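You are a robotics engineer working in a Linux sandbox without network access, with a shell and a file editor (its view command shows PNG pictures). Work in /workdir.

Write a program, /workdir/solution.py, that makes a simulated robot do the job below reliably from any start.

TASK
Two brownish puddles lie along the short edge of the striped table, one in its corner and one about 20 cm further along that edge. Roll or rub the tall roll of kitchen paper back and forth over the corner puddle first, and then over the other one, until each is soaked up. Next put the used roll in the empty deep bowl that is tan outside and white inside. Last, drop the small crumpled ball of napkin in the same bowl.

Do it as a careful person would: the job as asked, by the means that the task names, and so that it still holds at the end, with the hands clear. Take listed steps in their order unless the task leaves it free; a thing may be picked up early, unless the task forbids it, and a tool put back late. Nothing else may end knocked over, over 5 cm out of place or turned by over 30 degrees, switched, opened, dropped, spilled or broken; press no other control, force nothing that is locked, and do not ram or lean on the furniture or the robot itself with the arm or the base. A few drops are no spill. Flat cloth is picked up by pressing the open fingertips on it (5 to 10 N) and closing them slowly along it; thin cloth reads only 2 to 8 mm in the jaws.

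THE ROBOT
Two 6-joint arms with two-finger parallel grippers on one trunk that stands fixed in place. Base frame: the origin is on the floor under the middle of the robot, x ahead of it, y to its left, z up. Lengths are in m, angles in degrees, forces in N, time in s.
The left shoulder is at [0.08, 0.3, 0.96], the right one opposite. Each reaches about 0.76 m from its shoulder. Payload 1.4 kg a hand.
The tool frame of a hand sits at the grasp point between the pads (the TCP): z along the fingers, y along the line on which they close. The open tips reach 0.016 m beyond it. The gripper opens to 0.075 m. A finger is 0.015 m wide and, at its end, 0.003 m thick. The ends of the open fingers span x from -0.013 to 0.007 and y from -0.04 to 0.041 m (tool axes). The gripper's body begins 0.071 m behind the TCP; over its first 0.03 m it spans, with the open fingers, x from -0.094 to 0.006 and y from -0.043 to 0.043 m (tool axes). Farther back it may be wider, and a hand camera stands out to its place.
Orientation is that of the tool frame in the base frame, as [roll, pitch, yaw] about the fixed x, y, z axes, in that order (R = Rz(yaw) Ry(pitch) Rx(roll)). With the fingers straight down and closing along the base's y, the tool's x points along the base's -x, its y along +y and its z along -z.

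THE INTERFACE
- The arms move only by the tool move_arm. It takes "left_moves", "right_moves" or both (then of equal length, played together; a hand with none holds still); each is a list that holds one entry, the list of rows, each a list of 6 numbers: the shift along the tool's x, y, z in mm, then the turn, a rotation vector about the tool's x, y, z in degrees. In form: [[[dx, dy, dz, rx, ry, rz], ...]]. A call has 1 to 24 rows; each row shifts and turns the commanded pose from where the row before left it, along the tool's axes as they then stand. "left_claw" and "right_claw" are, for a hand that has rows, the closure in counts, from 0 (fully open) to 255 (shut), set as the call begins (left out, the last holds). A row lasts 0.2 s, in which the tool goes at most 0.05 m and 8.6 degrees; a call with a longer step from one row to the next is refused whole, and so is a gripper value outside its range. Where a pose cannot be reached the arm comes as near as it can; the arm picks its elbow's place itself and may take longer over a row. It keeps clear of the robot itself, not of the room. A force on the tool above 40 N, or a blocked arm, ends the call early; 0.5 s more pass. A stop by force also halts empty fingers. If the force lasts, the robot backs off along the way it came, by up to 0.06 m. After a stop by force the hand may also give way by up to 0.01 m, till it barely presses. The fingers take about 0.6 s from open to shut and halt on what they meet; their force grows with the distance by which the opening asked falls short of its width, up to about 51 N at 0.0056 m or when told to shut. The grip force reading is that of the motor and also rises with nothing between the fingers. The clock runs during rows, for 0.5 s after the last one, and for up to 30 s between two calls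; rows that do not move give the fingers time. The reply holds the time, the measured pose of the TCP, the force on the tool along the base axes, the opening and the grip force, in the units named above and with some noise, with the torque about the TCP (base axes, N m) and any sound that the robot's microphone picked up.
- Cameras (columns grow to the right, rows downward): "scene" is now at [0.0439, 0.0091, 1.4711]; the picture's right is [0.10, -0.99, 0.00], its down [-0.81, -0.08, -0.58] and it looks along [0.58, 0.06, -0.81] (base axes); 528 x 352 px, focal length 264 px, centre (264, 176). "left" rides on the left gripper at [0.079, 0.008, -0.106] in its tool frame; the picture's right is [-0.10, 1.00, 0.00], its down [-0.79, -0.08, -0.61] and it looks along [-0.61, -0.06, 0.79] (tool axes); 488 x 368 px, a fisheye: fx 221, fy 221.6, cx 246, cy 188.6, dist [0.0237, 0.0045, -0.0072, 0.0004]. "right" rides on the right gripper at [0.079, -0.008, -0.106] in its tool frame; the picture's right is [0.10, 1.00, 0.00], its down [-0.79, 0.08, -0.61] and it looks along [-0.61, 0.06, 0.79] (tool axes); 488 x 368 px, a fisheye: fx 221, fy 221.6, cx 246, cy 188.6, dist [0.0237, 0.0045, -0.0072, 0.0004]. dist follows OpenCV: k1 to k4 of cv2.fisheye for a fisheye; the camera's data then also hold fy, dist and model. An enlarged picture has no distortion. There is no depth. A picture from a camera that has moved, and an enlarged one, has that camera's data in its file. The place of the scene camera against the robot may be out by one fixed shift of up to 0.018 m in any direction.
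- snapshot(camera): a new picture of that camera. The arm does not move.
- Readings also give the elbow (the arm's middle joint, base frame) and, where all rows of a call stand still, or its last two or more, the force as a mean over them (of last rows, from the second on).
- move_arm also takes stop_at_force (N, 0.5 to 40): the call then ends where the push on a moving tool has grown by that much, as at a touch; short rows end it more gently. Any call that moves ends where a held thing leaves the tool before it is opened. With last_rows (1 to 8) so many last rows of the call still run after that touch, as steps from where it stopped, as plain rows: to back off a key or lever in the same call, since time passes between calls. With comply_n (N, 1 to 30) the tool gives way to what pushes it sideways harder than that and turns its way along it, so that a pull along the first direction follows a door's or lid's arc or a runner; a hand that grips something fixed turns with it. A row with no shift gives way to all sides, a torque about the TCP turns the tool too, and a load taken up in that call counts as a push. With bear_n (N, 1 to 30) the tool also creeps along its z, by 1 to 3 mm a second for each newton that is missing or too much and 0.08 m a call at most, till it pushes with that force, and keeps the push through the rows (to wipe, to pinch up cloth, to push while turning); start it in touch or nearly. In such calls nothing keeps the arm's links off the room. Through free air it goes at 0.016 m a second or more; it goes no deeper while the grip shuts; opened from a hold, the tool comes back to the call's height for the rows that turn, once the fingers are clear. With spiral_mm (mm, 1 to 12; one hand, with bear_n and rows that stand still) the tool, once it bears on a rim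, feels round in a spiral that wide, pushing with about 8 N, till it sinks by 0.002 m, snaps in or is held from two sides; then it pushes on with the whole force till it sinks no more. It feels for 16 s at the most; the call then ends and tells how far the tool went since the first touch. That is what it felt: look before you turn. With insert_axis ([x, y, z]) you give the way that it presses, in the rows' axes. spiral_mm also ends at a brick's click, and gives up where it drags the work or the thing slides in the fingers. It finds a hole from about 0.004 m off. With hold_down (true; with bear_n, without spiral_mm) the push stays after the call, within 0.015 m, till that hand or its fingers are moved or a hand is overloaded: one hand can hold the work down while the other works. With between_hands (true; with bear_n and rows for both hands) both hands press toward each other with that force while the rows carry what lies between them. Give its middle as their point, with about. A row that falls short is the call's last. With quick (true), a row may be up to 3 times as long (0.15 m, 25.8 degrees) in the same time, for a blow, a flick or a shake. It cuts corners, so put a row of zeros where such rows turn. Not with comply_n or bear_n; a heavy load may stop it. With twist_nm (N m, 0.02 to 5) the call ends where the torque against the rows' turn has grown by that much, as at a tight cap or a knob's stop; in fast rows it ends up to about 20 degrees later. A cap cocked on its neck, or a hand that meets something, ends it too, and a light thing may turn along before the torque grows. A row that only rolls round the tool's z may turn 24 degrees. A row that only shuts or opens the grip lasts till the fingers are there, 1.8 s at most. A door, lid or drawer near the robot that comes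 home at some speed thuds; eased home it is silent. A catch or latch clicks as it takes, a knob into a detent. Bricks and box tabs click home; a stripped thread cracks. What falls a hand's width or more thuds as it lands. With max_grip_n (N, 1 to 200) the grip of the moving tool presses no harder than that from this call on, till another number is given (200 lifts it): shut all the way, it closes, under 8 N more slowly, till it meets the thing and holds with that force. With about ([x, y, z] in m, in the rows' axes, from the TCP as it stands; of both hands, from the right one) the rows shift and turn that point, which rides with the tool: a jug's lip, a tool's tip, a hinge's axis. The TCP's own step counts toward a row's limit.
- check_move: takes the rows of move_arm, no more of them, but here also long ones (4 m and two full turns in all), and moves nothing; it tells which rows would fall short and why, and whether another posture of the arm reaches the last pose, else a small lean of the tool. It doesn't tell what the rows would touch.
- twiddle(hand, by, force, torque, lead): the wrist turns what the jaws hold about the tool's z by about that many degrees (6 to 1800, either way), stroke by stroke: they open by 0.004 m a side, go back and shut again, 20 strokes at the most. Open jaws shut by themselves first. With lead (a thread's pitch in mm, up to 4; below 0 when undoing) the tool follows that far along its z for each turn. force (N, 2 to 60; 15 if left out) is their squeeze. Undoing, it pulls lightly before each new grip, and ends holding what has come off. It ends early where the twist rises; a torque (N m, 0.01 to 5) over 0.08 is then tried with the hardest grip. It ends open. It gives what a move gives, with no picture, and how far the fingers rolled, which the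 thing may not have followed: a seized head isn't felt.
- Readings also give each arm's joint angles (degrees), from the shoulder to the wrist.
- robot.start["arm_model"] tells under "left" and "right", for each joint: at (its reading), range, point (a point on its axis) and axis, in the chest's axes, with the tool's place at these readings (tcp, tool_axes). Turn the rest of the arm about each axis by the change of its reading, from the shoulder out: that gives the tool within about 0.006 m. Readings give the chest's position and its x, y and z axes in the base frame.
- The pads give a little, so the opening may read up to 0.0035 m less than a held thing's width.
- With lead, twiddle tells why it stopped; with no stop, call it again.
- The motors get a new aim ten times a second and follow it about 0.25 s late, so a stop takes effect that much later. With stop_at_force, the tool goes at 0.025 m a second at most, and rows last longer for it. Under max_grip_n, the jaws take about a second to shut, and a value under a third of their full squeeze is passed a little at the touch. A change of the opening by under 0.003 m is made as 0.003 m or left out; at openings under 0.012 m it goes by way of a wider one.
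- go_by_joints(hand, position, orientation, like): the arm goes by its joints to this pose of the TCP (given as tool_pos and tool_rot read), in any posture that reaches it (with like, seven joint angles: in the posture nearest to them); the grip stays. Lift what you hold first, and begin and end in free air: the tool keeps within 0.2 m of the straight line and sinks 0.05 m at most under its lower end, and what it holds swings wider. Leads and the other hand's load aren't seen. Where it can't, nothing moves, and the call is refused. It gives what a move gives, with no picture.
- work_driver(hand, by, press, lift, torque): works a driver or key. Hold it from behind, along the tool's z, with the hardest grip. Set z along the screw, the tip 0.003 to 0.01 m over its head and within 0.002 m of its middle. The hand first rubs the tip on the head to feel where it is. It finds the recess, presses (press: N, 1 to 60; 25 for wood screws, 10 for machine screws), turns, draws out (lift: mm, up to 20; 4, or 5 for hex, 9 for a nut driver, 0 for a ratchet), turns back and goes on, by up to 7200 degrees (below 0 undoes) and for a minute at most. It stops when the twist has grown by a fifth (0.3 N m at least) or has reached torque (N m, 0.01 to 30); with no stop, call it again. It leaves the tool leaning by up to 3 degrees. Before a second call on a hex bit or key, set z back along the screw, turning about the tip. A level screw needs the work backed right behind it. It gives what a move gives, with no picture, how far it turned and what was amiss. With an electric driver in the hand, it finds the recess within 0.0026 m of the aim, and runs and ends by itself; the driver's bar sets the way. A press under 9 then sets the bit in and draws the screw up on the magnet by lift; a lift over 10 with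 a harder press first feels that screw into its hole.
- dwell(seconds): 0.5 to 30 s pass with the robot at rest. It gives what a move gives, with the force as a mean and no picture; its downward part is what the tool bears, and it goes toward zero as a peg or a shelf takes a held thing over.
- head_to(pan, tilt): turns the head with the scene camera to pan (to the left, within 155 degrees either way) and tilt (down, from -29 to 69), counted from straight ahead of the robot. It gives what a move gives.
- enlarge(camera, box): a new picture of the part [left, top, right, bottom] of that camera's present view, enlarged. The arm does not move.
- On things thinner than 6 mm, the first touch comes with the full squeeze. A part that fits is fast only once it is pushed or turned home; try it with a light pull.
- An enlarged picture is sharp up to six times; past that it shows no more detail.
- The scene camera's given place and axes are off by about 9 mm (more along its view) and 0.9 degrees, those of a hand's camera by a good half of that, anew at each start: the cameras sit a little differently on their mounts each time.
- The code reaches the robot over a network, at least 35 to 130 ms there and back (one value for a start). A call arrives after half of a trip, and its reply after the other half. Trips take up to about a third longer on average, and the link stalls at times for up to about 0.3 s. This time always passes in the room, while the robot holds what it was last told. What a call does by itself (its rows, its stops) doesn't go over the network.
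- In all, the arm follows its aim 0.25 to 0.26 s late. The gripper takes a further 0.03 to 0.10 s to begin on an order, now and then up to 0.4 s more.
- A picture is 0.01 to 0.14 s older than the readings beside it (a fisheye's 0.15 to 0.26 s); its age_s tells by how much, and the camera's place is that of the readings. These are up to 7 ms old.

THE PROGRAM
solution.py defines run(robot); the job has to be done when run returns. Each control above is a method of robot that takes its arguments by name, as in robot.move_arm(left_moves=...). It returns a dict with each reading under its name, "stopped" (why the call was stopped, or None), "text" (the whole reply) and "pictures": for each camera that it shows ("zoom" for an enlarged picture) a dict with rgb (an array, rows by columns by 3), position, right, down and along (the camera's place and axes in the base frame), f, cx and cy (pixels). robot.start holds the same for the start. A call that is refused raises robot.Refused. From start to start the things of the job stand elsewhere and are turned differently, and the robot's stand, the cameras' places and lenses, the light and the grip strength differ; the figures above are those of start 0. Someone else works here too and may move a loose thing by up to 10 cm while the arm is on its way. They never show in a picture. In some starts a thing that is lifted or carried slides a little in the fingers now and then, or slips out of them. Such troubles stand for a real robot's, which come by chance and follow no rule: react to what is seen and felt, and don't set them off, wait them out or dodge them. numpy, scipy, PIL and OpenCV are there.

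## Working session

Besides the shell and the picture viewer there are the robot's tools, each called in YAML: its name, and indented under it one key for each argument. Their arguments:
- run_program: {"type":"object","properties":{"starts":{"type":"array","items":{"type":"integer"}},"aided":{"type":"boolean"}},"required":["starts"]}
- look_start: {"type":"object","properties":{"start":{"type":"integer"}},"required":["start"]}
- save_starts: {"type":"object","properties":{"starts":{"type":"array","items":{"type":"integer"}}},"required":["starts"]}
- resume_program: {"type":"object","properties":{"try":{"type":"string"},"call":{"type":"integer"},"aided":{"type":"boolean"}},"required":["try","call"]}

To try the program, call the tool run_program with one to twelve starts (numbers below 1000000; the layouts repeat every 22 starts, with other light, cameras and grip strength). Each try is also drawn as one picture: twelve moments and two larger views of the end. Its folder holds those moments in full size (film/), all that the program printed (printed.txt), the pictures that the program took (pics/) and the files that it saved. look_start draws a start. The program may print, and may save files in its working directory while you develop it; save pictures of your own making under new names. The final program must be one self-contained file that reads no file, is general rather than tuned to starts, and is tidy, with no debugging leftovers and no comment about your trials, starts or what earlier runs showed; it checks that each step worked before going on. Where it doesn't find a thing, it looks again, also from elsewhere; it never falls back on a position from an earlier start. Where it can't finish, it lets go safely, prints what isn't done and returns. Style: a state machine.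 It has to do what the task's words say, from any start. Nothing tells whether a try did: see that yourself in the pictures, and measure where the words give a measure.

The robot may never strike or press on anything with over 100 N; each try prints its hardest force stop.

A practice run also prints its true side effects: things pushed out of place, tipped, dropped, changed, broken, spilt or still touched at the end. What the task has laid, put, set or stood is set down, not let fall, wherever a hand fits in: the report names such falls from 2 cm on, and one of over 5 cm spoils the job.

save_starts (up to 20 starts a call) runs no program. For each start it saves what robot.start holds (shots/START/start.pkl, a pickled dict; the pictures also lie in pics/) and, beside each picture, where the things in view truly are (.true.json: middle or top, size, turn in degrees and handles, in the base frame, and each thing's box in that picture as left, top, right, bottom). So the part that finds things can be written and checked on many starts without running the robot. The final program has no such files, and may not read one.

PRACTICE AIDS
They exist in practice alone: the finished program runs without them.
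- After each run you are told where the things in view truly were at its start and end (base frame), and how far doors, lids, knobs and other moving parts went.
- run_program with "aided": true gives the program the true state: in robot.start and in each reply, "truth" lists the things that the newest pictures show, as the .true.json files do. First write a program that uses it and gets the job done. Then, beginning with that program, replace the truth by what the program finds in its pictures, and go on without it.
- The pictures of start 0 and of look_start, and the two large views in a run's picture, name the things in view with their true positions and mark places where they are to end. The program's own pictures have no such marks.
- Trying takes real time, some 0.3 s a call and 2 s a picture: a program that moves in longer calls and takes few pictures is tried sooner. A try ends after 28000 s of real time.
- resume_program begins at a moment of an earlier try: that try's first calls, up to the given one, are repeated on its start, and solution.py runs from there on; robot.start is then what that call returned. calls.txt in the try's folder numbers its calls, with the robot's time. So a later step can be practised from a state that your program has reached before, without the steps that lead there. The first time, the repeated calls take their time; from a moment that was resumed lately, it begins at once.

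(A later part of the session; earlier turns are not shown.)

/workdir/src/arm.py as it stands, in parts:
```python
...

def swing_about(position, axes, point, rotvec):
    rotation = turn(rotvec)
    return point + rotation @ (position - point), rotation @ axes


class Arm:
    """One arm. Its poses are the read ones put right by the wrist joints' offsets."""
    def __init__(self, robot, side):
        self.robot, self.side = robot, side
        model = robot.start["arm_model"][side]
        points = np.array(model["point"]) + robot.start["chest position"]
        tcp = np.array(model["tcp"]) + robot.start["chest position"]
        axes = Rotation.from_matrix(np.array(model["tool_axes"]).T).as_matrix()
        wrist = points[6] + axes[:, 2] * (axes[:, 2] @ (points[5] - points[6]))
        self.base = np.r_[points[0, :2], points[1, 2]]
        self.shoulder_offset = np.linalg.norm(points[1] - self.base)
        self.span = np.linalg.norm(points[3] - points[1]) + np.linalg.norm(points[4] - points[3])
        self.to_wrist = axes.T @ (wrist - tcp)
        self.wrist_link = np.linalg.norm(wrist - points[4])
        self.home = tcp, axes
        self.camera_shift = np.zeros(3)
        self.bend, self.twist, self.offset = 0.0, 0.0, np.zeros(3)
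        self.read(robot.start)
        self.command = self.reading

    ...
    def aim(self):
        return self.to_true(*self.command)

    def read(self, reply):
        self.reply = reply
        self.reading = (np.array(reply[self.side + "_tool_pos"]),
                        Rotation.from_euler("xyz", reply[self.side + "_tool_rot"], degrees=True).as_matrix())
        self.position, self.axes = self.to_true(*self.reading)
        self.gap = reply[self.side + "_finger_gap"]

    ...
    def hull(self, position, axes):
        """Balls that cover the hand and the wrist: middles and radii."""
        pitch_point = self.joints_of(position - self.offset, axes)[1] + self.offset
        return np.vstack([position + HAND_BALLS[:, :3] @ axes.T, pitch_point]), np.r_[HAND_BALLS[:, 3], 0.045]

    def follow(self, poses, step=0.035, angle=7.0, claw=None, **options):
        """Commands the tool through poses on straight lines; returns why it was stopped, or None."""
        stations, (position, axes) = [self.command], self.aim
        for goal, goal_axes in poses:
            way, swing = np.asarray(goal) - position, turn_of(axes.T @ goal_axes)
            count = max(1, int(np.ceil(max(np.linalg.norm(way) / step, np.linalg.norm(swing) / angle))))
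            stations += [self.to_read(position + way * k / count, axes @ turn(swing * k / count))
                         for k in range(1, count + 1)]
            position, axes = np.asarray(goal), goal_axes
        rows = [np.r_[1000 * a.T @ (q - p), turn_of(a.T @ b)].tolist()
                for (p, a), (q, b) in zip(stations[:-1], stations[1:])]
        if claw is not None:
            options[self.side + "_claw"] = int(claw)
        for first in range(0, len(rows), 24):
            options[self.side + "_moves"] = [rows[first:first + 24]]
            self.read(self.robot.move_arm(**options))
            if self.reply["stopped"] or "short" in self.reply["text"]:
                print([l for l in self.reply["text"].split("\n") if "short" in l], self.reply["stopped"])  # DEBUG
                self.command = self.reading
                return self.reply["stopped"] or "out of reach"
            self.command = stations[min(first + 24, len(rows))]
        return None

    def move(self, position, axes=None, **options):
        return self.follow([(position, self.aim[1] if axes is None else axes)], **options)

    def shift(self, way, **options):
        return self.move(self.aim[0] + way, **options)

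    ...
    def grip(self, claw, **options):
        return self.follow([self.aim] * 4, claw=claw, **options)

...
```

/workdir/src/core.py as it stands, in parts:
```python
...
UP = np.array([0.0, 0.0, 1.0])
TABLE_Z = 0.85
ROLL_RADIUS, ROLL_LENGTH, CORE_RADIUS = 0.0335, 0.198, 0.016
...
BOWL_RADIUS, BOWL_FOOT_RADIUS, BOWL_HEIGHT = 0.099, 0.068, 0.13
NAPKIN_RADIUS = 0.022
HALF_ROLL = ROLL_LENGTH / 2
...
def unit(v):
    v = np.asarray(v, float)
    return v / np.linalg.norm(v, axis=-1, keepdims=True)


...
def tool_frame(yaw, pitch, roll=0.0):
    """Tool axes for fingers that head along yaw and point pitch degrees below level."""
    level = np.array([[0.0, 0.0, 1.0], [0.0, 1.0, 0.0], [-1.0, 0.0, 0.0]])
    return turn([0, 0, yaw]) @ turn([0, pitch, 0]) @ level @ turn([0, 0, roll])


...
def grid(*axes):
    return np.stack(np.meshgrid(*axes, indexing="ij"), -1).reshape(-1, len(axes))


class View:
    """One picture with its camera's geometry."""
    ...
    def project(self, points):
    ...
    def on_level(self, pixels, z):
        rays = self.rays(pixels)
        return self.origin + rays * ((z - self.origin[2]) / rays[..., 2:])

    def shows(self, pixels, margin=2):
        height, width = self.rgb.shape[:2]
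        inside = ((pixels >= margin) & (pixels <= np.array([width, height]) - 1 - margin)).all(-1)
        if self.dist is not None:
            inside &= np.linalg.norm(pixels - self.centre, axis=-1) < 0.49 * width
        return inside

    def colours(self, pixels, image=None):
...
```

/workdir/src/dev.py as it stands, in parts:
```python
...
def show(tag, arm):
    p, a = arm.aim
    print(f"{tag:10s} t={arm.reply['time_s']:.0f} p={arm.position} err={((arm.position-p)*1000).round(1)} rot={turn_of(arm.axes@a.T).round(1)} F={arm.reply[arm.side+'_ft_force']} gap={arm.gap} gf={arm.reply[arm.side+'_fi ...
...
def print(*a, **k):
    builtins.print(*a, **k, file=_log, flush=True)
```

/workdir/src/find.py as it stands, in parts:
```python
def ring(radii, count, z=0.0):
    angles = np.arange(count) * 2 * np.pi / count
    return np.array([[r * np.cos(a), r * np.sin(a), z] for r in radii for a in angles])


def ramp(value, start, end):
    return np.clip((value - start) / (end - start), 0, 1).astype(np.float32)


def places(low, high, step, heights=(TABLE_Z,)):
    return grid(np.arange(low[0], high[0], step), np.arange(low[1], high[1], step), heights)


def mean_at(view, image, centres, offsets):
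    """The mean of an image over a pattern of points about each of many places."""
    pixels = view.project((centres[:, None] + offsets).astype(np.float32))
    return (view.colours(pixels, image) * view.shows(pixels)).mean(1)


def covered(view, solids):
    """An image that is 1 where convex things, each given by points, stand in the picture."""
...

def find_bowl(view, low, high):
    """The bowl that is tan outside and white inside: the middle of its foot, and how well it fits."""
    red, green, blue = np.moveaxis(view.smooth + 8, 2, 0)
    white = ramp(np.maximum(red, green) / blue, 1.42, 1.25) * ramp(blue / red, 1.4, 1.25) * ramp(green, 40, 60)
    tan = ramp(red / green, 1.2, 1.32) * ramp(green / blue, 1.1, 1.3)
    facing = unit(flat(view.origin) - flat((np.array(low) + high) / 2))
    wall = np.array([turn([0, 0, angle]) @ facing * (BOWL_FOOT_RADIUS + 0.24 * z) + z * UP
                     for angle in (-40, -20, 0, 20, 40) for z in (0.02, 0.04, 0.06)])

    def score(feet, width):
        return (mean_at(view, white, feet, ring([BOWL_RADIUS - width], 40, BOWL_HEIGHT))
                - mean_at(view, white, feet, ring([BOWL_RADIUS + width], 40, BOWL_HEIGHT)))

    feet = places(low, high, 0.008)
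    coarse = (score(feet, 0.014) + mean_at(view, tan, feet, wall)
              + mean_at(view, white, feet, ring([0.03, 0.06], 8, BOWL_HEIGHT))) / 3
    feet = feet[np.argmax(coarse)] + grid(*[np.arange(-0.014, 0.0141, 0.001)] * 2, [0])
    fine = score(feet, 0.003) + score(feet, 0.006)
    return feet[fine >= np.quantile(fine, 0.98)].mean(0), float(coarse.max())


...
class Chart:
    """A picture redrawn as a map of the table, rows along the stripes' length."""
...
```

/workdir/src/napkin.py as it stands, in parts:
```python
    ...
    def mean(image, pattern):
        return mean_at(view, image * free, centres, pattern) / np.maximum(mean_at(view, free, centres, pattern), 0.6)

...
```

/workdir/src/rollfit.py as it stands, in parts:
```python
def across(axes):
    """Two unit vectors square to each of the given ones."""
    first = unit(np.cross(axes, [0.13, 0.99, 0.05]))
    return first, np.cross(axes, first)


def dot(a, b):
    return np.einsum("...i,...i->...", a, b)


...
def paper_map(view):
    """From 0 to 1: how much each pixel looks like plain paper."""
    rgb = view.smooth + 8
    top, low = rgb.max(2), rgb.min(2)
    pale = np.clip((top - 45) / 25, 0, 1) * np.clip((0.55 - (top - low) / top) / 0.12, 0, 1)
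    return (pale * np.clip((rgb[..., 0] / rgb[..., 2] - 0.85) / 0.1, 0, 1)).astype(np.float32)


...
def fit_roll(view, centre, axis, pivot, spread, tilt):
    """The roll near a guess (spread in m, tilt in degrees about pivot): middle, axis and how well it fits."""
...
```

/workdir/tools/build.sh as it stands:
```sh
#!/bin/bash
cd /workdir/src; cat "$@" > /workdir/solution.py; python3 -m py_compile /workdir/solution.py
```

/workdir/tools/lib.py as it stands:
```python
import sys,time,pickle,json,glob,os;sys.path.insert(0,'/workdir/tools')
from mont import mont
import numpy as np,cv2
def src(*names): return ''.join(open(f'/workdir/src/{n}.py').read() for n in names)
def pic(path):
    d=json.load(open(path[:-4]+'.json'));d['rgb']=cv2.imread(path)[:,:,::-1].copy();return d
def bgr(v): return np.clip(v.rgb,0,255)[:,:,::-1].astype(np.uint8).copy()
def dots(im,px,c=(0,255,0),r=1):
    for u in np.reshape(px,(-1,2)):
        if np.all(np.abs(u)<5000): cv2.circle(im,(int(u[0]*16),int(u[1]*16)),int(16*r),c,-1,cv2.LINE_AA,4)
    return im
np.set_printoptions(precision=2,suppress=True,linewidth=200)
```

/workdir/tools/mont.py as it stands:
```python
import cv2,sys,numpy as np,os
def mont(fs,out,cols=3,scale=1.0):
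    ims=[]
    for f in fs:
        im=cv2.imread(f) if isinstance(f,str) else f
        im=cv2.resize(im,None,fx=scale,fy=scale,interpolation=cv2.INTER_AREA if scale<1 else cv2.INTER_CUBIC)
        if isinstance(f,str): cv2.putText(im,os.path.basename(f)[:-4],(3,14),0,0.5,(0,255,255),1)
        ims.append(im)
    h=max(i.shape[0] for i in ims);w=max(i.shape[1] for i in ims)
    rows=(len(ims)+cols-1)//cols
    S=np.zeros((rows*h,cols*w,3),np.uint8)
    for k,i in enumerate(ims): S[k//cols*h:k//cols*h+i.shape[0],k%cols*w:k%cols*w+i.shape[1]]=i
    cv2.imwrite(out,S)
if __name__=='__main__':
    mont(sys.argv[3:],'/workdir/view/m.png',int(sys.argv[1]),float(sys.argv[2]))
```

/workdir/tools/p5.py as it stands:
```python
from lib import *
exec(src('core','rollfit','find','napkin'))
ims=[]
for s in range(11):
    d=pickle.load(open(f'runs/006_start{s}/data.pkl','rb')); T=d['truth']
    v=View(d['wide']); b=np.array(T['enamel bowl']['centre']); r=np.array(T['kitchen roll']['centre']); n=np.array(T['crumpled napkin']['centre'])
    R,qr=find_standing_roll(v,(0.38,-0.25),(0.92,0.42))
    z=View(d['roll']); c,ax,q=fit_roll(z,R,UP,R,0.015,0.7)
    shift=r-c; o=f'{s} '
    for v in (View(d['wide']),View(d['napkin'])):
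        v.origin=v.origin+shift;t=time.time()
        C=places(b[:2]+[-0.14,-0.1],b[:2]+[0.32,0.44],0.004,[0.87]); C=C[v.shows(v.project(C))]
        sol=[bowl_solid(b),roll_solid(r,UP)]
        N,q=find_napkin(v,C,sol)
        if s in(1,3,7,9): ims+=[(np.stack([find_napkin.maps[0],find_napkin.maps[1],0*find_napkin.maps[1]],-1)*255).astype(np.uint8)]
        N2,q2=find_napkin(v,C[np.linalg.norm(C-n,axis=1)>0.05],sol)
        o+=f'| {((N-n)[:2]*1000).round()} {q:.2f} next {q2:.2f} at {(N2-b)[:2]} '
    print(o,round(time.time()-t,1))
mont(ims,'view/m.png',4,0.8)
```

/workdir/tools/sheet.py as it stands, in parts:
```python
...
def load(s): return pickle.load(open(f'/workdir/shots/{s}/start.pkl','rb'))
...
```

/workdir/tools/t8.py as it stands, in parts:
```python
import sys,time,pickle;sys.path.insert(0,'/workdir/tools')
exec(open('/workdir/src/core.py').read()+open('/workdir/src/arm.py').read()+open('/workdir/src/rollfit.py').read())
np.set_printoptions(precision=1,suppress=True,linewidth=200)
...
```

View /workdir/view/m.png

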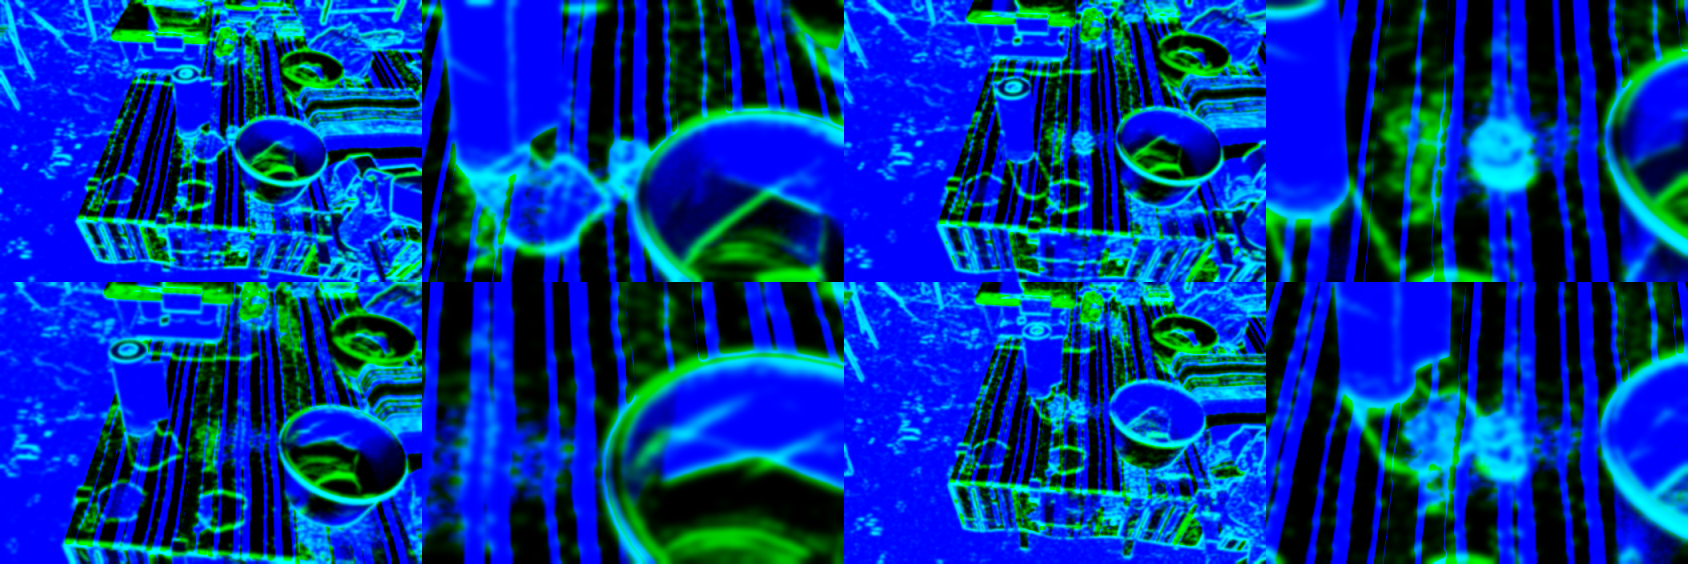

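```bash
cd /workdir; cat > tools/p6.py <<'E'
from lib import *
exec(src('core','rollfit','find','napkin'))
from kin import truth
def stats(v,n,tag):
    face=np.array(across(unit(n-v.origin)))*0.016
    L=np.log(v.colours(v.project(n+ring(np.linspace(.1,1,8),30)[:,:2]@face))+10)
    P=places(n[:2]+[0.04,-0.03],n[:2]+[0.1,0.1],0.002); C=np.log(v.colours(v.project(P))+10)
    chi=C[:,1]-C[:,2]
    Y=C[chi>np.quantile(chi,0.75)];W=C[C[:,2]>np.quantile(C[:,2],0.9)]
    q=lambda a:np.quantile(a,[.1,.5,.9])
    print(tag,'nap g',q(L[:,1]),'gb',q(L[:,1]-L[:,2]),'rg',q(L[:,0]-L[:,1]),'| yel g %.2f gb %.2f rg %.2f'%(Y[:,1].mean(),(Y[:,1]-Y[:,2]).mean(),(Y[:,0]-Y[:,1]).mean()),'| wh g %.2f gb %.2f rg %.2f'%(W[:,1].mean(),(W[:,1]-W[:,2]).mean(),(W[:,0]-W[:,1]).mean()))
for s in (0,2,3,4,5,6,8,9):
    d=pickle.load(open(f'runs/006_start{s}/data.pkl','rb')); T=d['truth']
    r=np.array(T['kitchen roll']['centre']); n=np.array(T['crumpled napkin']['centre'])
    c,ax,q=fit_roll(View(d['roll']),r,UP,r,0.015,0.7)
    v=View(d['napkin']);v.origin=v.origin+r-c;stats(v,n,s)
for f,n in(('runs/016_start0/pics/154_left.png',[.57,.08,.87]),('runs/016_start0/pics/161_left.png',[.57,.08,.87])): stats(View(pic(f)),np.array(n),'hand')
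E
python3 tools/p6.py
```

```text
0 nap g [4.75 5.23 5.33] gb [0.08 0.1  0.21] rg [0.03 0.05 0.13] | yel g 5.24 gb 0.50 rg 0.12 | wh g 5.42 gb 0.11 rg 0.04
2 nap g [4.79 5.02 5.28] gb [0.11 0.16 0.23] rg [0.05 0.09 0.15] | yel g 5.01 gb 0.51 rg 0.15 | wh g 5.33 gb 0.16 rg 0.05
3 nap g [4.41 4.78 5.02] gb [0.07 0.09 0.21] rg [0.01 0.05 0.13] | yel g 5.04 gb 0.39 rg 0.09 | wh g 5.25 gb 0.11 rg 0.01
4 nap g [4.54 4.85 5.08] gb [0.14 0.17 0.29] rg [0.08 0.12 0.2 ] | yel g 5.05 gb 0.38 rg 0.14 | wh g 5.25 gb 0.16 rg 0.07
5 nap g [4.55 4.85 5.21] gb [0.12 0.16 0.28] rg [0.06 0.11 0.21] | yel g 4.92 gb 0.40 rg 0.14 | wh g 5.21 gb 0.14 rg 0.07
6 nap g [4.51 4.84 5.2 ] gb [0.11 0.15 0.23] rg [0.04 0.09 0.16] | yel g 4.84 gb 0.46 rg 0.16 | wh g 5.20 gb 0.13 rg 0.05
8 nap g [4.71 5.04 5.3 ] gb [0.1  0.14 0.22] rg [0.05 0.08 0.16] | yel g 5.13 gb 0.42 rg 0.13 | wh g 5.34 gb 0.13 rg 0.05
9 nap g [4.48 4.85 5.11] gb [0.12 0.16 0.24] rg [0.05 0.1  0.16] | yel g 4.88 gb 0.40 rg 0.13 | wh g 5.17 gb 0.16 rg 0.06
hand nap g [5.2  5.41 5.51] gb [0.04 0.07 0.24] rg [-0.04 -0.02  0.01] | yel g 5.48 gb 0.27 rg -0.01 | wh g 5.56 gb 0.04 rg -0.04
hand nap g [4.87 5.31 5.5 ] gb [0.04 0.11 0.19] rg [-0.04 -0.01  0.08] | yel g 5.39 gb 0.27 rg 0.00 | wh g 5.54 gb 0.04 rg -0.05
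```

```bash
cd /workdir; cat > src/napkin.py <<'E'


def find_napkin(view, centres, solids):
    """The likeliest of these places for the crumpled ball, and how well it fits.

    The ball has the hue of the white stripes, is crinkled, and breaks the coloured stripes."""
    middle = centres.mean(0)
    face = np.array(across(unit(middle - view.origin))) * NAPKIN_RADIUS
    size = np.linalg.norm(view.project(middle + face[0]) - view.project(middle))
    height, width = view.rgb.shape[:2]
    pixels = grid(np.arange(height), np.arange(width))[:, ::-1].reshape(height, width, 2).astype(np.float32)
    log = np.log(cv2.GaussianBlur(view.rgb, (0, 0), max(size / 20, 0.8)) + 10)
    red, green, blue = np.moveaxis(log, 2, 0)
    hue, free = 2 * green - red - blue, 1 - covered(view, solids)

    cloth = view.project(centres[::3, None] + ring([0.03, 0.06], 6)).reshape(-1, 2)
    cloth = cloth[view.shows(cloth) & (view.colours(cloth, free) > 0.5)]
    if len(cloth) < 50:
        return middle, 0.0
    blues, hues = view.colours(cloth, blue), view.colours(cloth, hue)
    white = np.median(hues[blues >= np.quantile(blues, 0.92)])
    paper = ramp(np.abs(hue - white + 0.015), 0.1, 0.05)

    ground = view.on_level(pixels, TABLE_Z).astype(np.float32)
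    farther = [view.project(ground + [reach, 0, 0]) for reach in (-0.11, -0.08, -0.055, 0.055, 0.08, 0.11)]
    weights = [view.colours(at, free) * view.shows(at) for at in farther]
    usual = sum(w * view.colours(at, paper) for w, at in zip(weights, farther)) / np.maximum(sum(weights), 1e-3)
    coloured = ramp(usual, 0.6, 0.3) * (sum(weights) > 0.5)
    along = unit(farther[3] - farther[2] + 1e-6) * max(size / 12, 1)
    crinkle = ramp(np.abs(view.colours(pixels + along, log) - view.colours(pixels - along, log)).mean(2), 0.02, 0.1)
    crinkle = cv2.GaussianBlur(crinkle, (0, 0), size / 8)
    inner, outer = ring([0.25, 0.55, 0.85], 12)[:, :2] @ face, ring([1.25, 1.55], 20)[:, :2] @ face

    def mean(image, pattern, weight=1.0, least=0.6):
        weight = (free * weight).astype(np.float32)
        return mean_at(view, image * weight, centres, pattern) / np.maximum(mean_at(view, weight, centres, pattern), least)

    breaks = mean(paper, inner, coloured, 0.25) - mean(paper, outer, coloured, 0.25)
    score = np.maximum(breaks, 0) * mean(paper, inner) * ramp(mean(crinkle, inner), 0.05, 0.45)
    find_napkin.maps = paper, crinkle, paper*coloured  # DEBUG
    best = centres[np.argmax(score)]
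    near = (score >= 0.85 * score.max()) & (np.linalg.norm(centres - best, axis=1) < 0.02)
    return centres[near].mean(0), float(score.max())
E
sed -i 's/0\*find_napkin.maps\[1\]/find_napkin.maps[2]/' tools/p5.py; python3 tools/p5.py
```

```text
0 | [-9.  4.] 0.84 next 0.51 at [-0.09  0.03] | [-7.  2.] 0.78 next 0.31 at [0.13 0.15]  0.6
1 | [-7.  0.] 0.79 next 0.51 at [-0.09 -0.04] | [-6.  1.] 0.90 next 0.55 at [0.12 0.16]  0.7
2 | [-5.  0.] 0.88 next 0.49 at [-0.1  -0.04] | [-6. -0.] 0.88 next 0.31 at [0.1  0.15]  0.4
3 | [-2. -1.] 0.87 next 0.50 at [-0.1  -0.04] | [-8.  1.] 0.87 next 0.33 at [0.05 0.16]  0.6
4 | [ 0. -4.] 0.91 next 0.45 at [-0.1  -0.04] | [-3. -3.] 0.91 next 0.19 at [0.04 0.16]  0.7
5 | [-2. -6.] 0.77 next 0.36 at [-0.08 -0.05] | [-2. -3.] 0.83 next 0.26 at [-0.03  0.15]  0.5
6 | [-3.  1.] 0.76 next 0.51 at [-0.09 -0.04] | [-5.  0.] 0.79 next 0.20 at [0.12 0.16]  0.6
7 | [-217.  -86.] 0.81 next 0.81 at [-0.08 -0.04] | [-10. 109.] 0.27 next 0.27 at [0.12 0.16]  0.5
8 | [ 2. -2.] 0.81 next 0.51 at [-0.09 -0.02] | [-6. -2.] 0.77 next 0.34 at [0.15 0.35]  0.7
9 | [-3.  2.] 0.76 next 0.49 at [-0.09 -0.03] | [-4.  1.] 0.76 next 0.26 at [0.05 0.16]  0.8
10 | [-251. -109.] 0.68 next 0.67 at [-0.08 -0.04] | [ 6. 11.] 0.50 next 0.27 at [0.12 0.16]  0.7
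```

```bash
cd /workdir; python3 - <<'E'
p='src/napkin.py';s=open(p).read()
s=s.replace('''    blues, hues = view.colours(cloth, blue), view.colours(cloth, hue)
    white = np.median(hues[blues >= np.quantile(blues, 0.92)])
    paper = ramp(np.abs(hue - white + 0.015), 0.1, 0.05)
''','''    blues = view.colours(cloth, blue)
    white = cloth[blues >= np.quantile(blues, 0.92)]
    hue, green = (image - np.median(view.colours(white, image)) for image in (hue, green))
    paper = ramp(np.abs(hue + 0.015), 0.1, 0.05) * ramp(green, -1.25, -0.85)
''')
open(p,'w').write(s)
E
python3 tools/p5.py
```

```text
0 | [-5.  3.] 0.82 next 0.36 at [-0.11 -0.04] | [-5.  1.] 0.77 next 0.27 at [0.13 0.15]  0.5
1 | [-6.  0.] 0.75 next 0.47 at [-0.1  -0.04] | [-5.  1.] 0.88 next 0.39 at [0.11 0.16]  0.6
2 | [-5.  0.] 0.88 next 0.36 at [-0.11 -0.04] | [-6. -0.] 0.88 next 0.31 at [0.1  0.15]  0.5
3 | [ 2. -2.] 0.77 next 0.35 at [-0.1  -0.04] | [-1.  0.] 0.86 next 0.16 at [0.05 0.16]  0.6
4 | [ 2. -4.] 0.92 next 0.34 at [-0.11 -0.04] | [ 1. -2.] 0.92 next 0.17 at [0.14 0.16]  0.6
5 | [-2. -5.] 0.81 next 0.28 at [0.18 0.38] | [-1. -5.] 0.84 next 0.25 at [-0.03  0.15]  0.5
6 | [-3.  1.] 0.77 next 0.40 at [-0.1  -0.04] | [-3.  1.] 0.82 next 0.20 at [0.12 0.16]  0.5
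7 | [-10. 109.] 0.27 next 0.27 at [0.12 0.16] | [-10. 109.] 0.27 next 0.27 at [0.12 0.16]  0.4
8 | [ 2. -2.] 0.81 next 0.29 at [0.05 0.16] | [ 1. -1.] 0.73 next 0.33 at [0.15 0.35]  0.5
9 | [-1.  2.] 0.75 next 0.29 at [-0.11 -0.03] | [-1.  6.] 0.78 next 0.22 at [0.21 0.24]  0.5
10 | [11. 10.] 0.34 next 0.33 at [-0.11 -0.04] | [ 6. 11.] 0.50 next 0.27 at [0.12 0.16]  0.5
```

```bash
cd /workdir; cat > src/exp9.py <<'E'
def run(robot):
    arm = Arm(robot, 'left')
    arm.move([0.36, 0.3, 1.05], tool_frame(0, 55)); show('a', arm)
    arm.move([0.4, 0.5, 1.15], tool_frame(30, 20)); show('b', arm)
    r = robot.move_arm(left_moves=[[[0, 0, 40, 0, 0, 0]]*10+[[0, 0, -40, 0, 0, 0]]*10]); arm.read(r); show('out+back', arm); print([l for l in r['text'].split('\n') if 'short' in l])
    def resync():
        p, a = arm.reading
        r = robot.go_by_joints(hand='left', position=p.tolist(), orientation=Rotation.from_matrix(a).as_euler('xyz', degrees=True).tolist(), like=arm.reply['left_joint angles'])
        arm.command = p, a; arm.read(r); show('resync', arm); print(r['text'][:200])
    resync()
    arm.move([0.4, 0.5, 1.15], tool_frame(30, 20)); show('b', arm)
    r = robot.move_arm(left_moves=[[[0, 0, 40, 0, 0, 0]]*10]); arm.read(r); show('out', arm); print([l for l in r['text'].split('\n') if 'short' in l])
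    r = robot.move_arm(left_moves=[[[0, 0, -40, 0, 0, 0]]*10]); arm.read(r); show('back', arm); print([l for l in r['text'].split('\n') if 'short' in l])
    resync()
    arm.move([0.4, 0.5, 1.15], tool_frame(30, 20)); show('b', arm)
    s = robot.snapshot(camera='left')['pictures']['left']
    z = robot.enlarge(camera='left', box=[60, 20, 182, 112])['pictures']['zoom']
    for p in (s, z): print({k: (v if k != 'rgb' else np.shape(v)) for k, v in p.items()})
E
tools/build.sh core.py arm.py dev.py exp9.py
```

```text
(no output)
```

run_program:
  starts: [0]
  aided: true

```text
start 0: the program ran to its end; ended at 16 s after 11 calls; force stops 0; side effects: none; picture: runs/017_start0/film.png
truly, at the start (base frame, m): kitchen roll middle [0.679, 0.254, 0.949], turned 12.0 degrees; enamel bowl middle [0.54, -0.13, 0.915], turned -90.0 degrees; crumpled napkin middle [0.723, 0.008, 0.87], turned -10.0 degrees; dough crate middle [0.625, -0.395, 0.896], turned -86.0 degrees; dough crate lid middle [0.625, -0.395, 0.945], turned -86.0 degrees; striped cloth middle [0.628, -0.39, 0.946], its own corners [[0.397, -0.237, 0.933], [0.433, -0.57, 0.925], [0.843, -0.539, 0.928], [0.814, -0.223, 0.908]], 92% lying open
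truly, at the end (base frame, m): kitchen roll middle [0.679, 0.254, 0.949], turned 12.0 degrees; enamel bowl middle [0.54, -0.13, 0.915], turned -90.0 degrees; crumpled napkin middle [0.723, 0.008, 0.87], turned -10.0 degrees; dough crate middle [0.625, -0.395, 0.896], turned -86.0 degrees; dough crate lid middle [0.625, -0.395, 0.945], turned -86.0 degrees; striped cloth middle [0.628, -0.39, 0.946], its own corners [[0.397, -0.237, 0.933], [0.433, -0.57, 0.925], [0.843, -0.539, 0.928], [0.814, -0.223, 0.908]], 92% lying open
```

```bash
cd /workdir; cut -c1-400 runs/017_start0/log.txt
```

```text
a          t=2 p=[0.363 0.299 1.047] err=[ 3.1 -1.3 -2.8] rot=[0.2 0.4 0. ] F=[2.4, -0.7, 0.0] gap=0.075 gf=0.0  
b          t=4 p=[0.398 0.5   1.152] err=[-1.8 -0.4  1.9] rot=[ 0.2  0.2 -0.2] F=[-2.1, -2.8, -2.6] gap=0.075 gf=0.1  
out+back   t=6 p=[0.671 0.657 1.049] err=[ 270.8  157.5 -101.2] rot=[ 1.  -1.4 -0. ] F=[-2.8, 0.0, 0.6] gap=0.075 gf=0.2  
['left hand out of reach, approached as far as the arm can: row 9 (row 9: the arm is stretched; short by 0.026 m and 0.0 degrees)']
resync     t=7 p=[0.669 0.657 1.08 ] err=[-1.7 -0.3 30.9] rot=[ 1.8 -2.9 -0. ] F=[-2.7, -1.7, 1.8] gap=0.075 gf=0.1  
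time_s: 6.9
left_tool_pos: [0.6691, 0.6572, 1.0797]
left_tool_rot: [179.0, 75.1, -151.0]
left_ft_force: [-2.7, -1.7, 1.8]
left_ft_torque: [0.04, -0.08, 0.03]
left_finger_gap: 0.075
left_finger_force: 
b          t=10 p=[0.402 0.501 1.153] err=[2.2 0.8 2.5] rot=[ 0.3 -1.   0.2] F=[1.7, -0.3, 0.2] gap=0.075 gf=0.0  
out        t=12 p=[0.668 0.658 1.035] err=[ 268.2  157.8 -114.8] rot=[-0.1  0.5 -0.3] F=[0.2, 0.7, 0.2] gap=0.075 gf=0.1  
['left hand out of reach, approached as far as the arm can: row 9 (row 9: the arm is stretched; short by 0.028 m and 0.0 degrees)']
back       t=15 p=[0.344 0.468 1.163] err=[-56.3 -31.7  13.1] rot=[-0.7  0.9  0.5] F=[-1.8, -1.6, -7.2] gap=0.075 gf=0.1  
[]
resync     t=15 p=[0.344 0.469 1.167] err=[0.1 0.2 3.9] rot=[ 0.1 -0.4 -0.1] F=[-0.3, -1.2, -0.3] gap=0.075 gf=0.1  
time_s: 15.3
left_tool_pos: [0.3438, 0.4685, 1.167]
left_tool_rot: [-179.3, 69.3, -148.9]
left_ft_force: [-0.3, -1.2, -0.3]
left_ft_torque: [-0.01, 0.01, 0.05]
left_finger_gap: 0.075
left_finger_force
b          t=16 p=[0.398 0.501 1.146] err=[-2.1  1.4 -4. ] rot=[-0.3  0.5 -0.2] F=[1.4, 1.6, 0.6] gap=0.075 gf=0.1  
{'position': array([0.284, 0.445, 1.109]), 'right': array([-0.466,  0.88 ,  0.092]), 'down': array([-0.219, -0.215,  0.952]), 'along': array([0.857, 0.423, 0.293]), 'f': 221.0, 'cx': 246.0, 'cy': 188.6, 'fy': 221.6, 'dist': array([ 0.024,  0.004, -0.007,  0.   ]), 'model': 'fisheye', 'age_s': 0.239, 'rgb': (368, 488, 3)}
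{'position': array([0.285, 0.445, 1.109]), 'right': array([-0.466,  0.88 ,  0.092]), 'down': array([-0.22 , -0.216,  0.951]), 'along': array([0.857, 0.423, 0.295]), 'f': 413.8, 'cx': 615.9, 'cy': 598.6, 'age_s': 0.256, 'rgb': (488, 488, 3)}
```

```bash
cd /workdir; python3 - <<'E'
p='src/arm.py';s=open(p).read()
s=s.replace('''def swing_about(''','''class Blocked(Exception):
    """A move ended early."""


class Lost(Exception):
    """What the hand held has left it."""


def swing_about(''',1)
s=s.replace('''        self.camera_shift = np.zeros(3)
''','''        self.camera_shift = np.zeros(3)
        self.least_gap = -1.0
''')
s=s.replace('''        """Commands the tool through poses on straight lines; returns why it was stopped, or None."""''','''        """Commands the tool through poses on straight lines."""''')
a=s.index('''            if self.reply["stopped"] or "short"''');b=s.index('    def move(self')
s=s[:a]+'''            watch(self)  # DEBUG
            ended = self.reply["stopped"] or "out of reach" in self.reply["text"]
            self.command = self.reading if ended else stations[min(first + 24, len(rows))]
            if self.gap < self.least_gap:
                raise Lost
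            if ended:
                raise Blocked(self.reply["stopped"] or "out of reach")

    def resume(self):
        """After a move that ended early, makes the commanded pose known again."""
        position, axes = self.reading
        self.read(self.robot.go_by_joints(hand=self.side, position=position.tolist(),
                                          orientation=Rotation.from_matrix(axes).as_euler("xyz", degrees=True).tolist(),
                                          like=self.reply[self.side + "_joint angles"]))
        self.command = position, axes

'''+s[b:]
s=s.replace("return self.follow([(position","self.follow([(position").replace("return self.move(self.aim[0] + way","self.move(self.aim[0] + way").replace("return self.follow([self.aim] * 4","self.follow([self.aim] * 4")
s=s.replace('''    def follow(self''','''    def solids(self):
        """The hand and the forearm as clouds of points, to tell what they hide."""
        middles, radii = self.hull(self.position, self.axes)
        balls = middles[:, None] + 1.15 * radii[:, None, None] * np.vstack([np.eye(3), -np.eye(3)])
        elbow = balls[-1] - middles[-1] + self.reply[self.side + "_elbow"]
        return [balls[:3].reshape(-1, 3), balls[2:].reshape(-1, 3), np.vstack([balls[-1], elbow])]

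    def follow(self''')
open(p,'w').write(s)

p='src/find.py';s=open(p).read()
s=s.replace('''def mean_at(view, image, centres, offsets):
    """The mean of an image over a pattern of points about each of many places."""
    pixels = view.project((centres[:, None] + offsets).astype(np.float32))
    return (view.colours(pixels, image) * view.shows(pixels)).mean(1)
''','''def mean_at(view, image, centres, offsets, weight=None, least=1.0):
    """The weighted mean of an image over a pattern of points about each of many places.

    Where less than the least share of the pattern has weight, the mean falls toward 0."""
    pixels = view.project((centres[:, None] + offsets).astype(np.float32))
    weights = view.shows(pixels) * (1.0 if weight is None else view.colours(pixels, weight))
    return (view.colours(pixels, image) * weights).mean(1) / np.maximum(weights.mean(1), least)
''')
s=s.replace('def find_bowl(view, low, high):','def find_bowl(view, low, high, solids=()):')
s=s.replace('''    def score(feet, width):
        return (mean_at(view, white, feet, ring([BOWL_RADIUS - width], 40, BOWL_HEIGHT))
                - mean_at(view, white, feet, ring([BOWL_RADIUS + width], 40, BOWL_HEIGHT)))

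    feet = places(low, high, 0.008)
    coarse = (score(feet, 0.014) + mean_at(view, tan, feet, wall)
              + mean_at(view, white, feet, ring([0.03, 0.06], 8, BOWL_HEIGHT))) / 3
''','''    free = 1 - covered(view, solids)

    def score(feet, width):
        return (mean_at(view, white, feet, ring([BOWL_RADIUS - width], 40, BOWL_HEIGHT), free, 0.4)
                - mean_at(view, white, feet, ring([BOWL_RADIUS + width], 40, BOWL_HEIGHT), free, 0.4))

    feet = places(low, high, 0.008)
    coarse = (score(feet, 0.014) + mean_at(view, tan, feet, wall, free, 0.3)
              + mean_at(view, white, feet, ring([0.03, 0.06], 8, BOWL_HEIGHT), free, 0.3)) / 3
''').replace('''0.06)])

    free = 1''','''0.06)])
    free = 1''')
s+='''

def wet_spots(view, puddle, solids):
    """Points 1 mm apart that are still wet about a puddle's place, and the share of that place in view."""
    chart = Chart(view, puddle[:2] - 0.085, puddle[:2] + 0.085, 0.001, solids)
    near = np.linalg.norm(chart.points - puddle, axis=-1) < 0.068
    bright, green = chart.bright(), chart.log[..., 1]
    dry = np.quantile(chart.brown[bright], 0.4) if bright.any() else 0.0
    navy = np.median(chart.log[..., 2] - chart.log[..., 0], axis=0) > 0.1
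    dulled = navy & (chart.log[..., 2] < np.median(chart.log[..., 2], axis=0) - 0.4)
    wet = chart.seen & near & (bright & (chart.brown > dry + 0.075) | dulled)
    wet = cv2.morphologyEx(wet.astype(np.uint8), cv2.MORPH_OPEN, np.ones((4, 4))) > 0
    wet_spots.last = chart, wet  # DEBUG
    return chart.points[wet], chart.seen[near].mean()


def find_roll_in_bowl(view, bowl, solids):
    """The roll that stands or leans in the bowl, by its upper end: middle, axis and how well it fits."""
    ways, leans, feet = grid(np.arange(0, 360, 6), np.arange(0, 51, 2), [-0.015, 0, 0.015, 0.03, 0.045]).T
    level = np.column_stack([np.cos(np.radians(ways)), np.sin(np.radians(ways)), 0 * ways])
    sine, cosine = np.sin(np.radians(leans))[:, None], np.cos(np.radians(leans))[:, None]
    axes = level * sine + UP * cosine
    tops = bowl - level * feet[:, None] + UP * (0.005 + ROLL_RADIUS * sine) + axes * ROLL_LENGTH
    faces = np.stack(across(axes), 1)
    light, free = np.log(view.smooth[..., 1] + 10), 1 - covered(view, solids)
    end, core = (ring(radii, 12)[:, :2] @ faces for radii in ([0.021, 0.029], [0.005, 0.011]))
    hole = mean_at(view, light, tops, end) - mean_at(view, light, tops, core)
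    score = mean_at(view, paper_map(view), tops, end, free) * np.minimum(hole, 2) * (dot(view.origin - tops, axes) > 0)
    best = np.argmax(score)
    return tops[best] - axes[best] * HALF_ROLL, axes[best], float(score[best])


def newly_crinkled(before, after, bowl):
    """How strongly a ball-sized patch of crinkles shows in the bowl that wasn't there before."""
    size = np.linalg.norm(after.project(bowl + [0, NAPKIN_RADIUS, 0]) - after.project(bowl))
    inside = covered(after, [bowl + ring([BOWL_RADIUS - 0.012], 24, BOWL_HEIGHT)])

    def crinkles(view):
        light = np.log(cv2.GaussianBlur(view.rgb[..., 1], (0, 0), size / 20) + 10)
        slope = np.hypot(cv2.Sobel(light, -1, 1, 0), cv2.Sobel(light, -1, 0, 1)) / 8 * size
        return cv2.GaussianBlur(ramp(slope, 0.3, 0.9) * inside, (0, 0), 0.4 * size)

    return float((crinkles(after) - crinkles(before)).max())
'''
n=open('src/napkin.py').read()
n=n.replace('''    def mean(image, pattern, weight=1.0, least=0.6):
        weight = (free * weight).astype(np.float32)
        return mean_at(view, image * weight, centres, pattern) / np.maximum(mean_at(view, weight, centres, pattern), least)

    breaks = mean(paper, inner, coloured, 0.25) - mean(paper, outer, coloured, 0.25)
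    score = np.maximum(breaks, 0) * mean(paper, inner) * ramp(mean(crinkle, inner), 0.05, 0.45)
''','''    breaks = (mean_at(view, paper, centres, inner, free * coloured, 0.25)
              - mean_at(view, paper, centres, outer, free * coloured, 0.25))
    score = (np.maximum(breaks, 0) * mean_at(view, paper, centres, inner, free, 0.6)
             * ramp(mean_at(view, crinkle, centres, inner, free, 0.6), 0.05, 0.45))
''').replace('''@ face

    breaks''','''@ face
    breaks''')
open('src/napkin.py','w').write(n)
open(p,'w').write(s)
E
cat > tools/p7.py <<'E'
from lib import *
exec(src('core','rollfit','find','napkin'))
ims=[]
for f,b in (('016_start0/pics/179',(.54,-.13)),('016_start0/pics/106',(.54,-.13)),('016_start10/pics/210',(.59,-.13)),('016_start10/pics/116',(.59,-.13)),(0,(.54,-.13))):
    v=View(pic(f'runs/{f}_zoom.png')) if f else View(pickle.load(open('runs/006_start0/data.pkl','rb'))['puddles'])
    v.origin=v.origin+([0.019,-0.006,-0.011] if b[0]<.55 else [0.013,0.007,-0.002])
    for off in ([-0.047,0.385],[-0.048,0.197]):
        P=np.r_[np.array(b)+off,TABLE_Z]; S,seen=wet_spots(v,P,[]); ch,wet=wet_spots.last
        im=(np.exp(ch.log)-5)[::-1,::-1,::-1].clip(0,255).astype(np.uint8).copy(); e=cv2.dilate(wet.astype(np.uint8),np.ones((3,3)))>wet; im[e[::-1,::-1]]=(0,255,0); ims.append(im); print(f,len(S),seen)
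mont(ims,'view/m.png',10,1)
for f,b in (('016_start0/pics/177',(.54,-.13)),('016_start10/pics/208',(.582,-.14))):
    v=View(pic(f'runs/{f}_zoom.png'));v.origin=v.origin+([0.019,-0.006,-0.011] if b[0]<.55 else [0.013,0.007,-0.002]);t=time.time()
    print(find_roll_in_bowl(v,np.r_[b,TABLE_Z],[]),find_bowl(v,np.array(b)-.1,np.array(b)+.1),time.time()-t)
E
python3 tools/p7.py; python3 tools/p5.py | head -3
```

```text
016_start0/pics/179 29 1.0
016_start0/pics/179 67 1.0
016_start0/pics/106 0 1.0
016_start0/pics/106 1723 1.0
016_start10/pics/210 0 1.0
016_start10/pics/210 32 1.0
016_start10/pics/116 0 1.0
016_start10/pics/116 153 1.0
0 4998 1.0
0 3742 1.0
(array([ 0.48, -0.12,  0.96]), array([-0.47,  0.05,  0.88]), 2.0) (array([ 0.53, -0.13,  0.85]), 0.8447299003601074) 0.12691497802734375
(array([ 0.55, -0.13,  0.96]), array([-0.48,  0.15,  0.87]), 2.0) (array([ 0.58, -0.13,  0.85]), 0.8730518221855164) 0.11082696914672852
0 | [-5.  3.] 0.81 next 0.36 at [-0.11 -0.04] | [-5.  1.] 0.77 next 0.27 at [0.13 0.15]  0.4
1 | [-6.  0.] 0.75 next 0.48 at [-0.1  -0.04] | [-5.  1.] 0.88 next 0.39 at [0.11 0.16]  0.4
2 | [-5.  0.] 0.86 next 0.36 at [-0.11 -0.04] | [-6. -0.] 0.88 next 0.31 at [0.1  0.15]  0.3
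```

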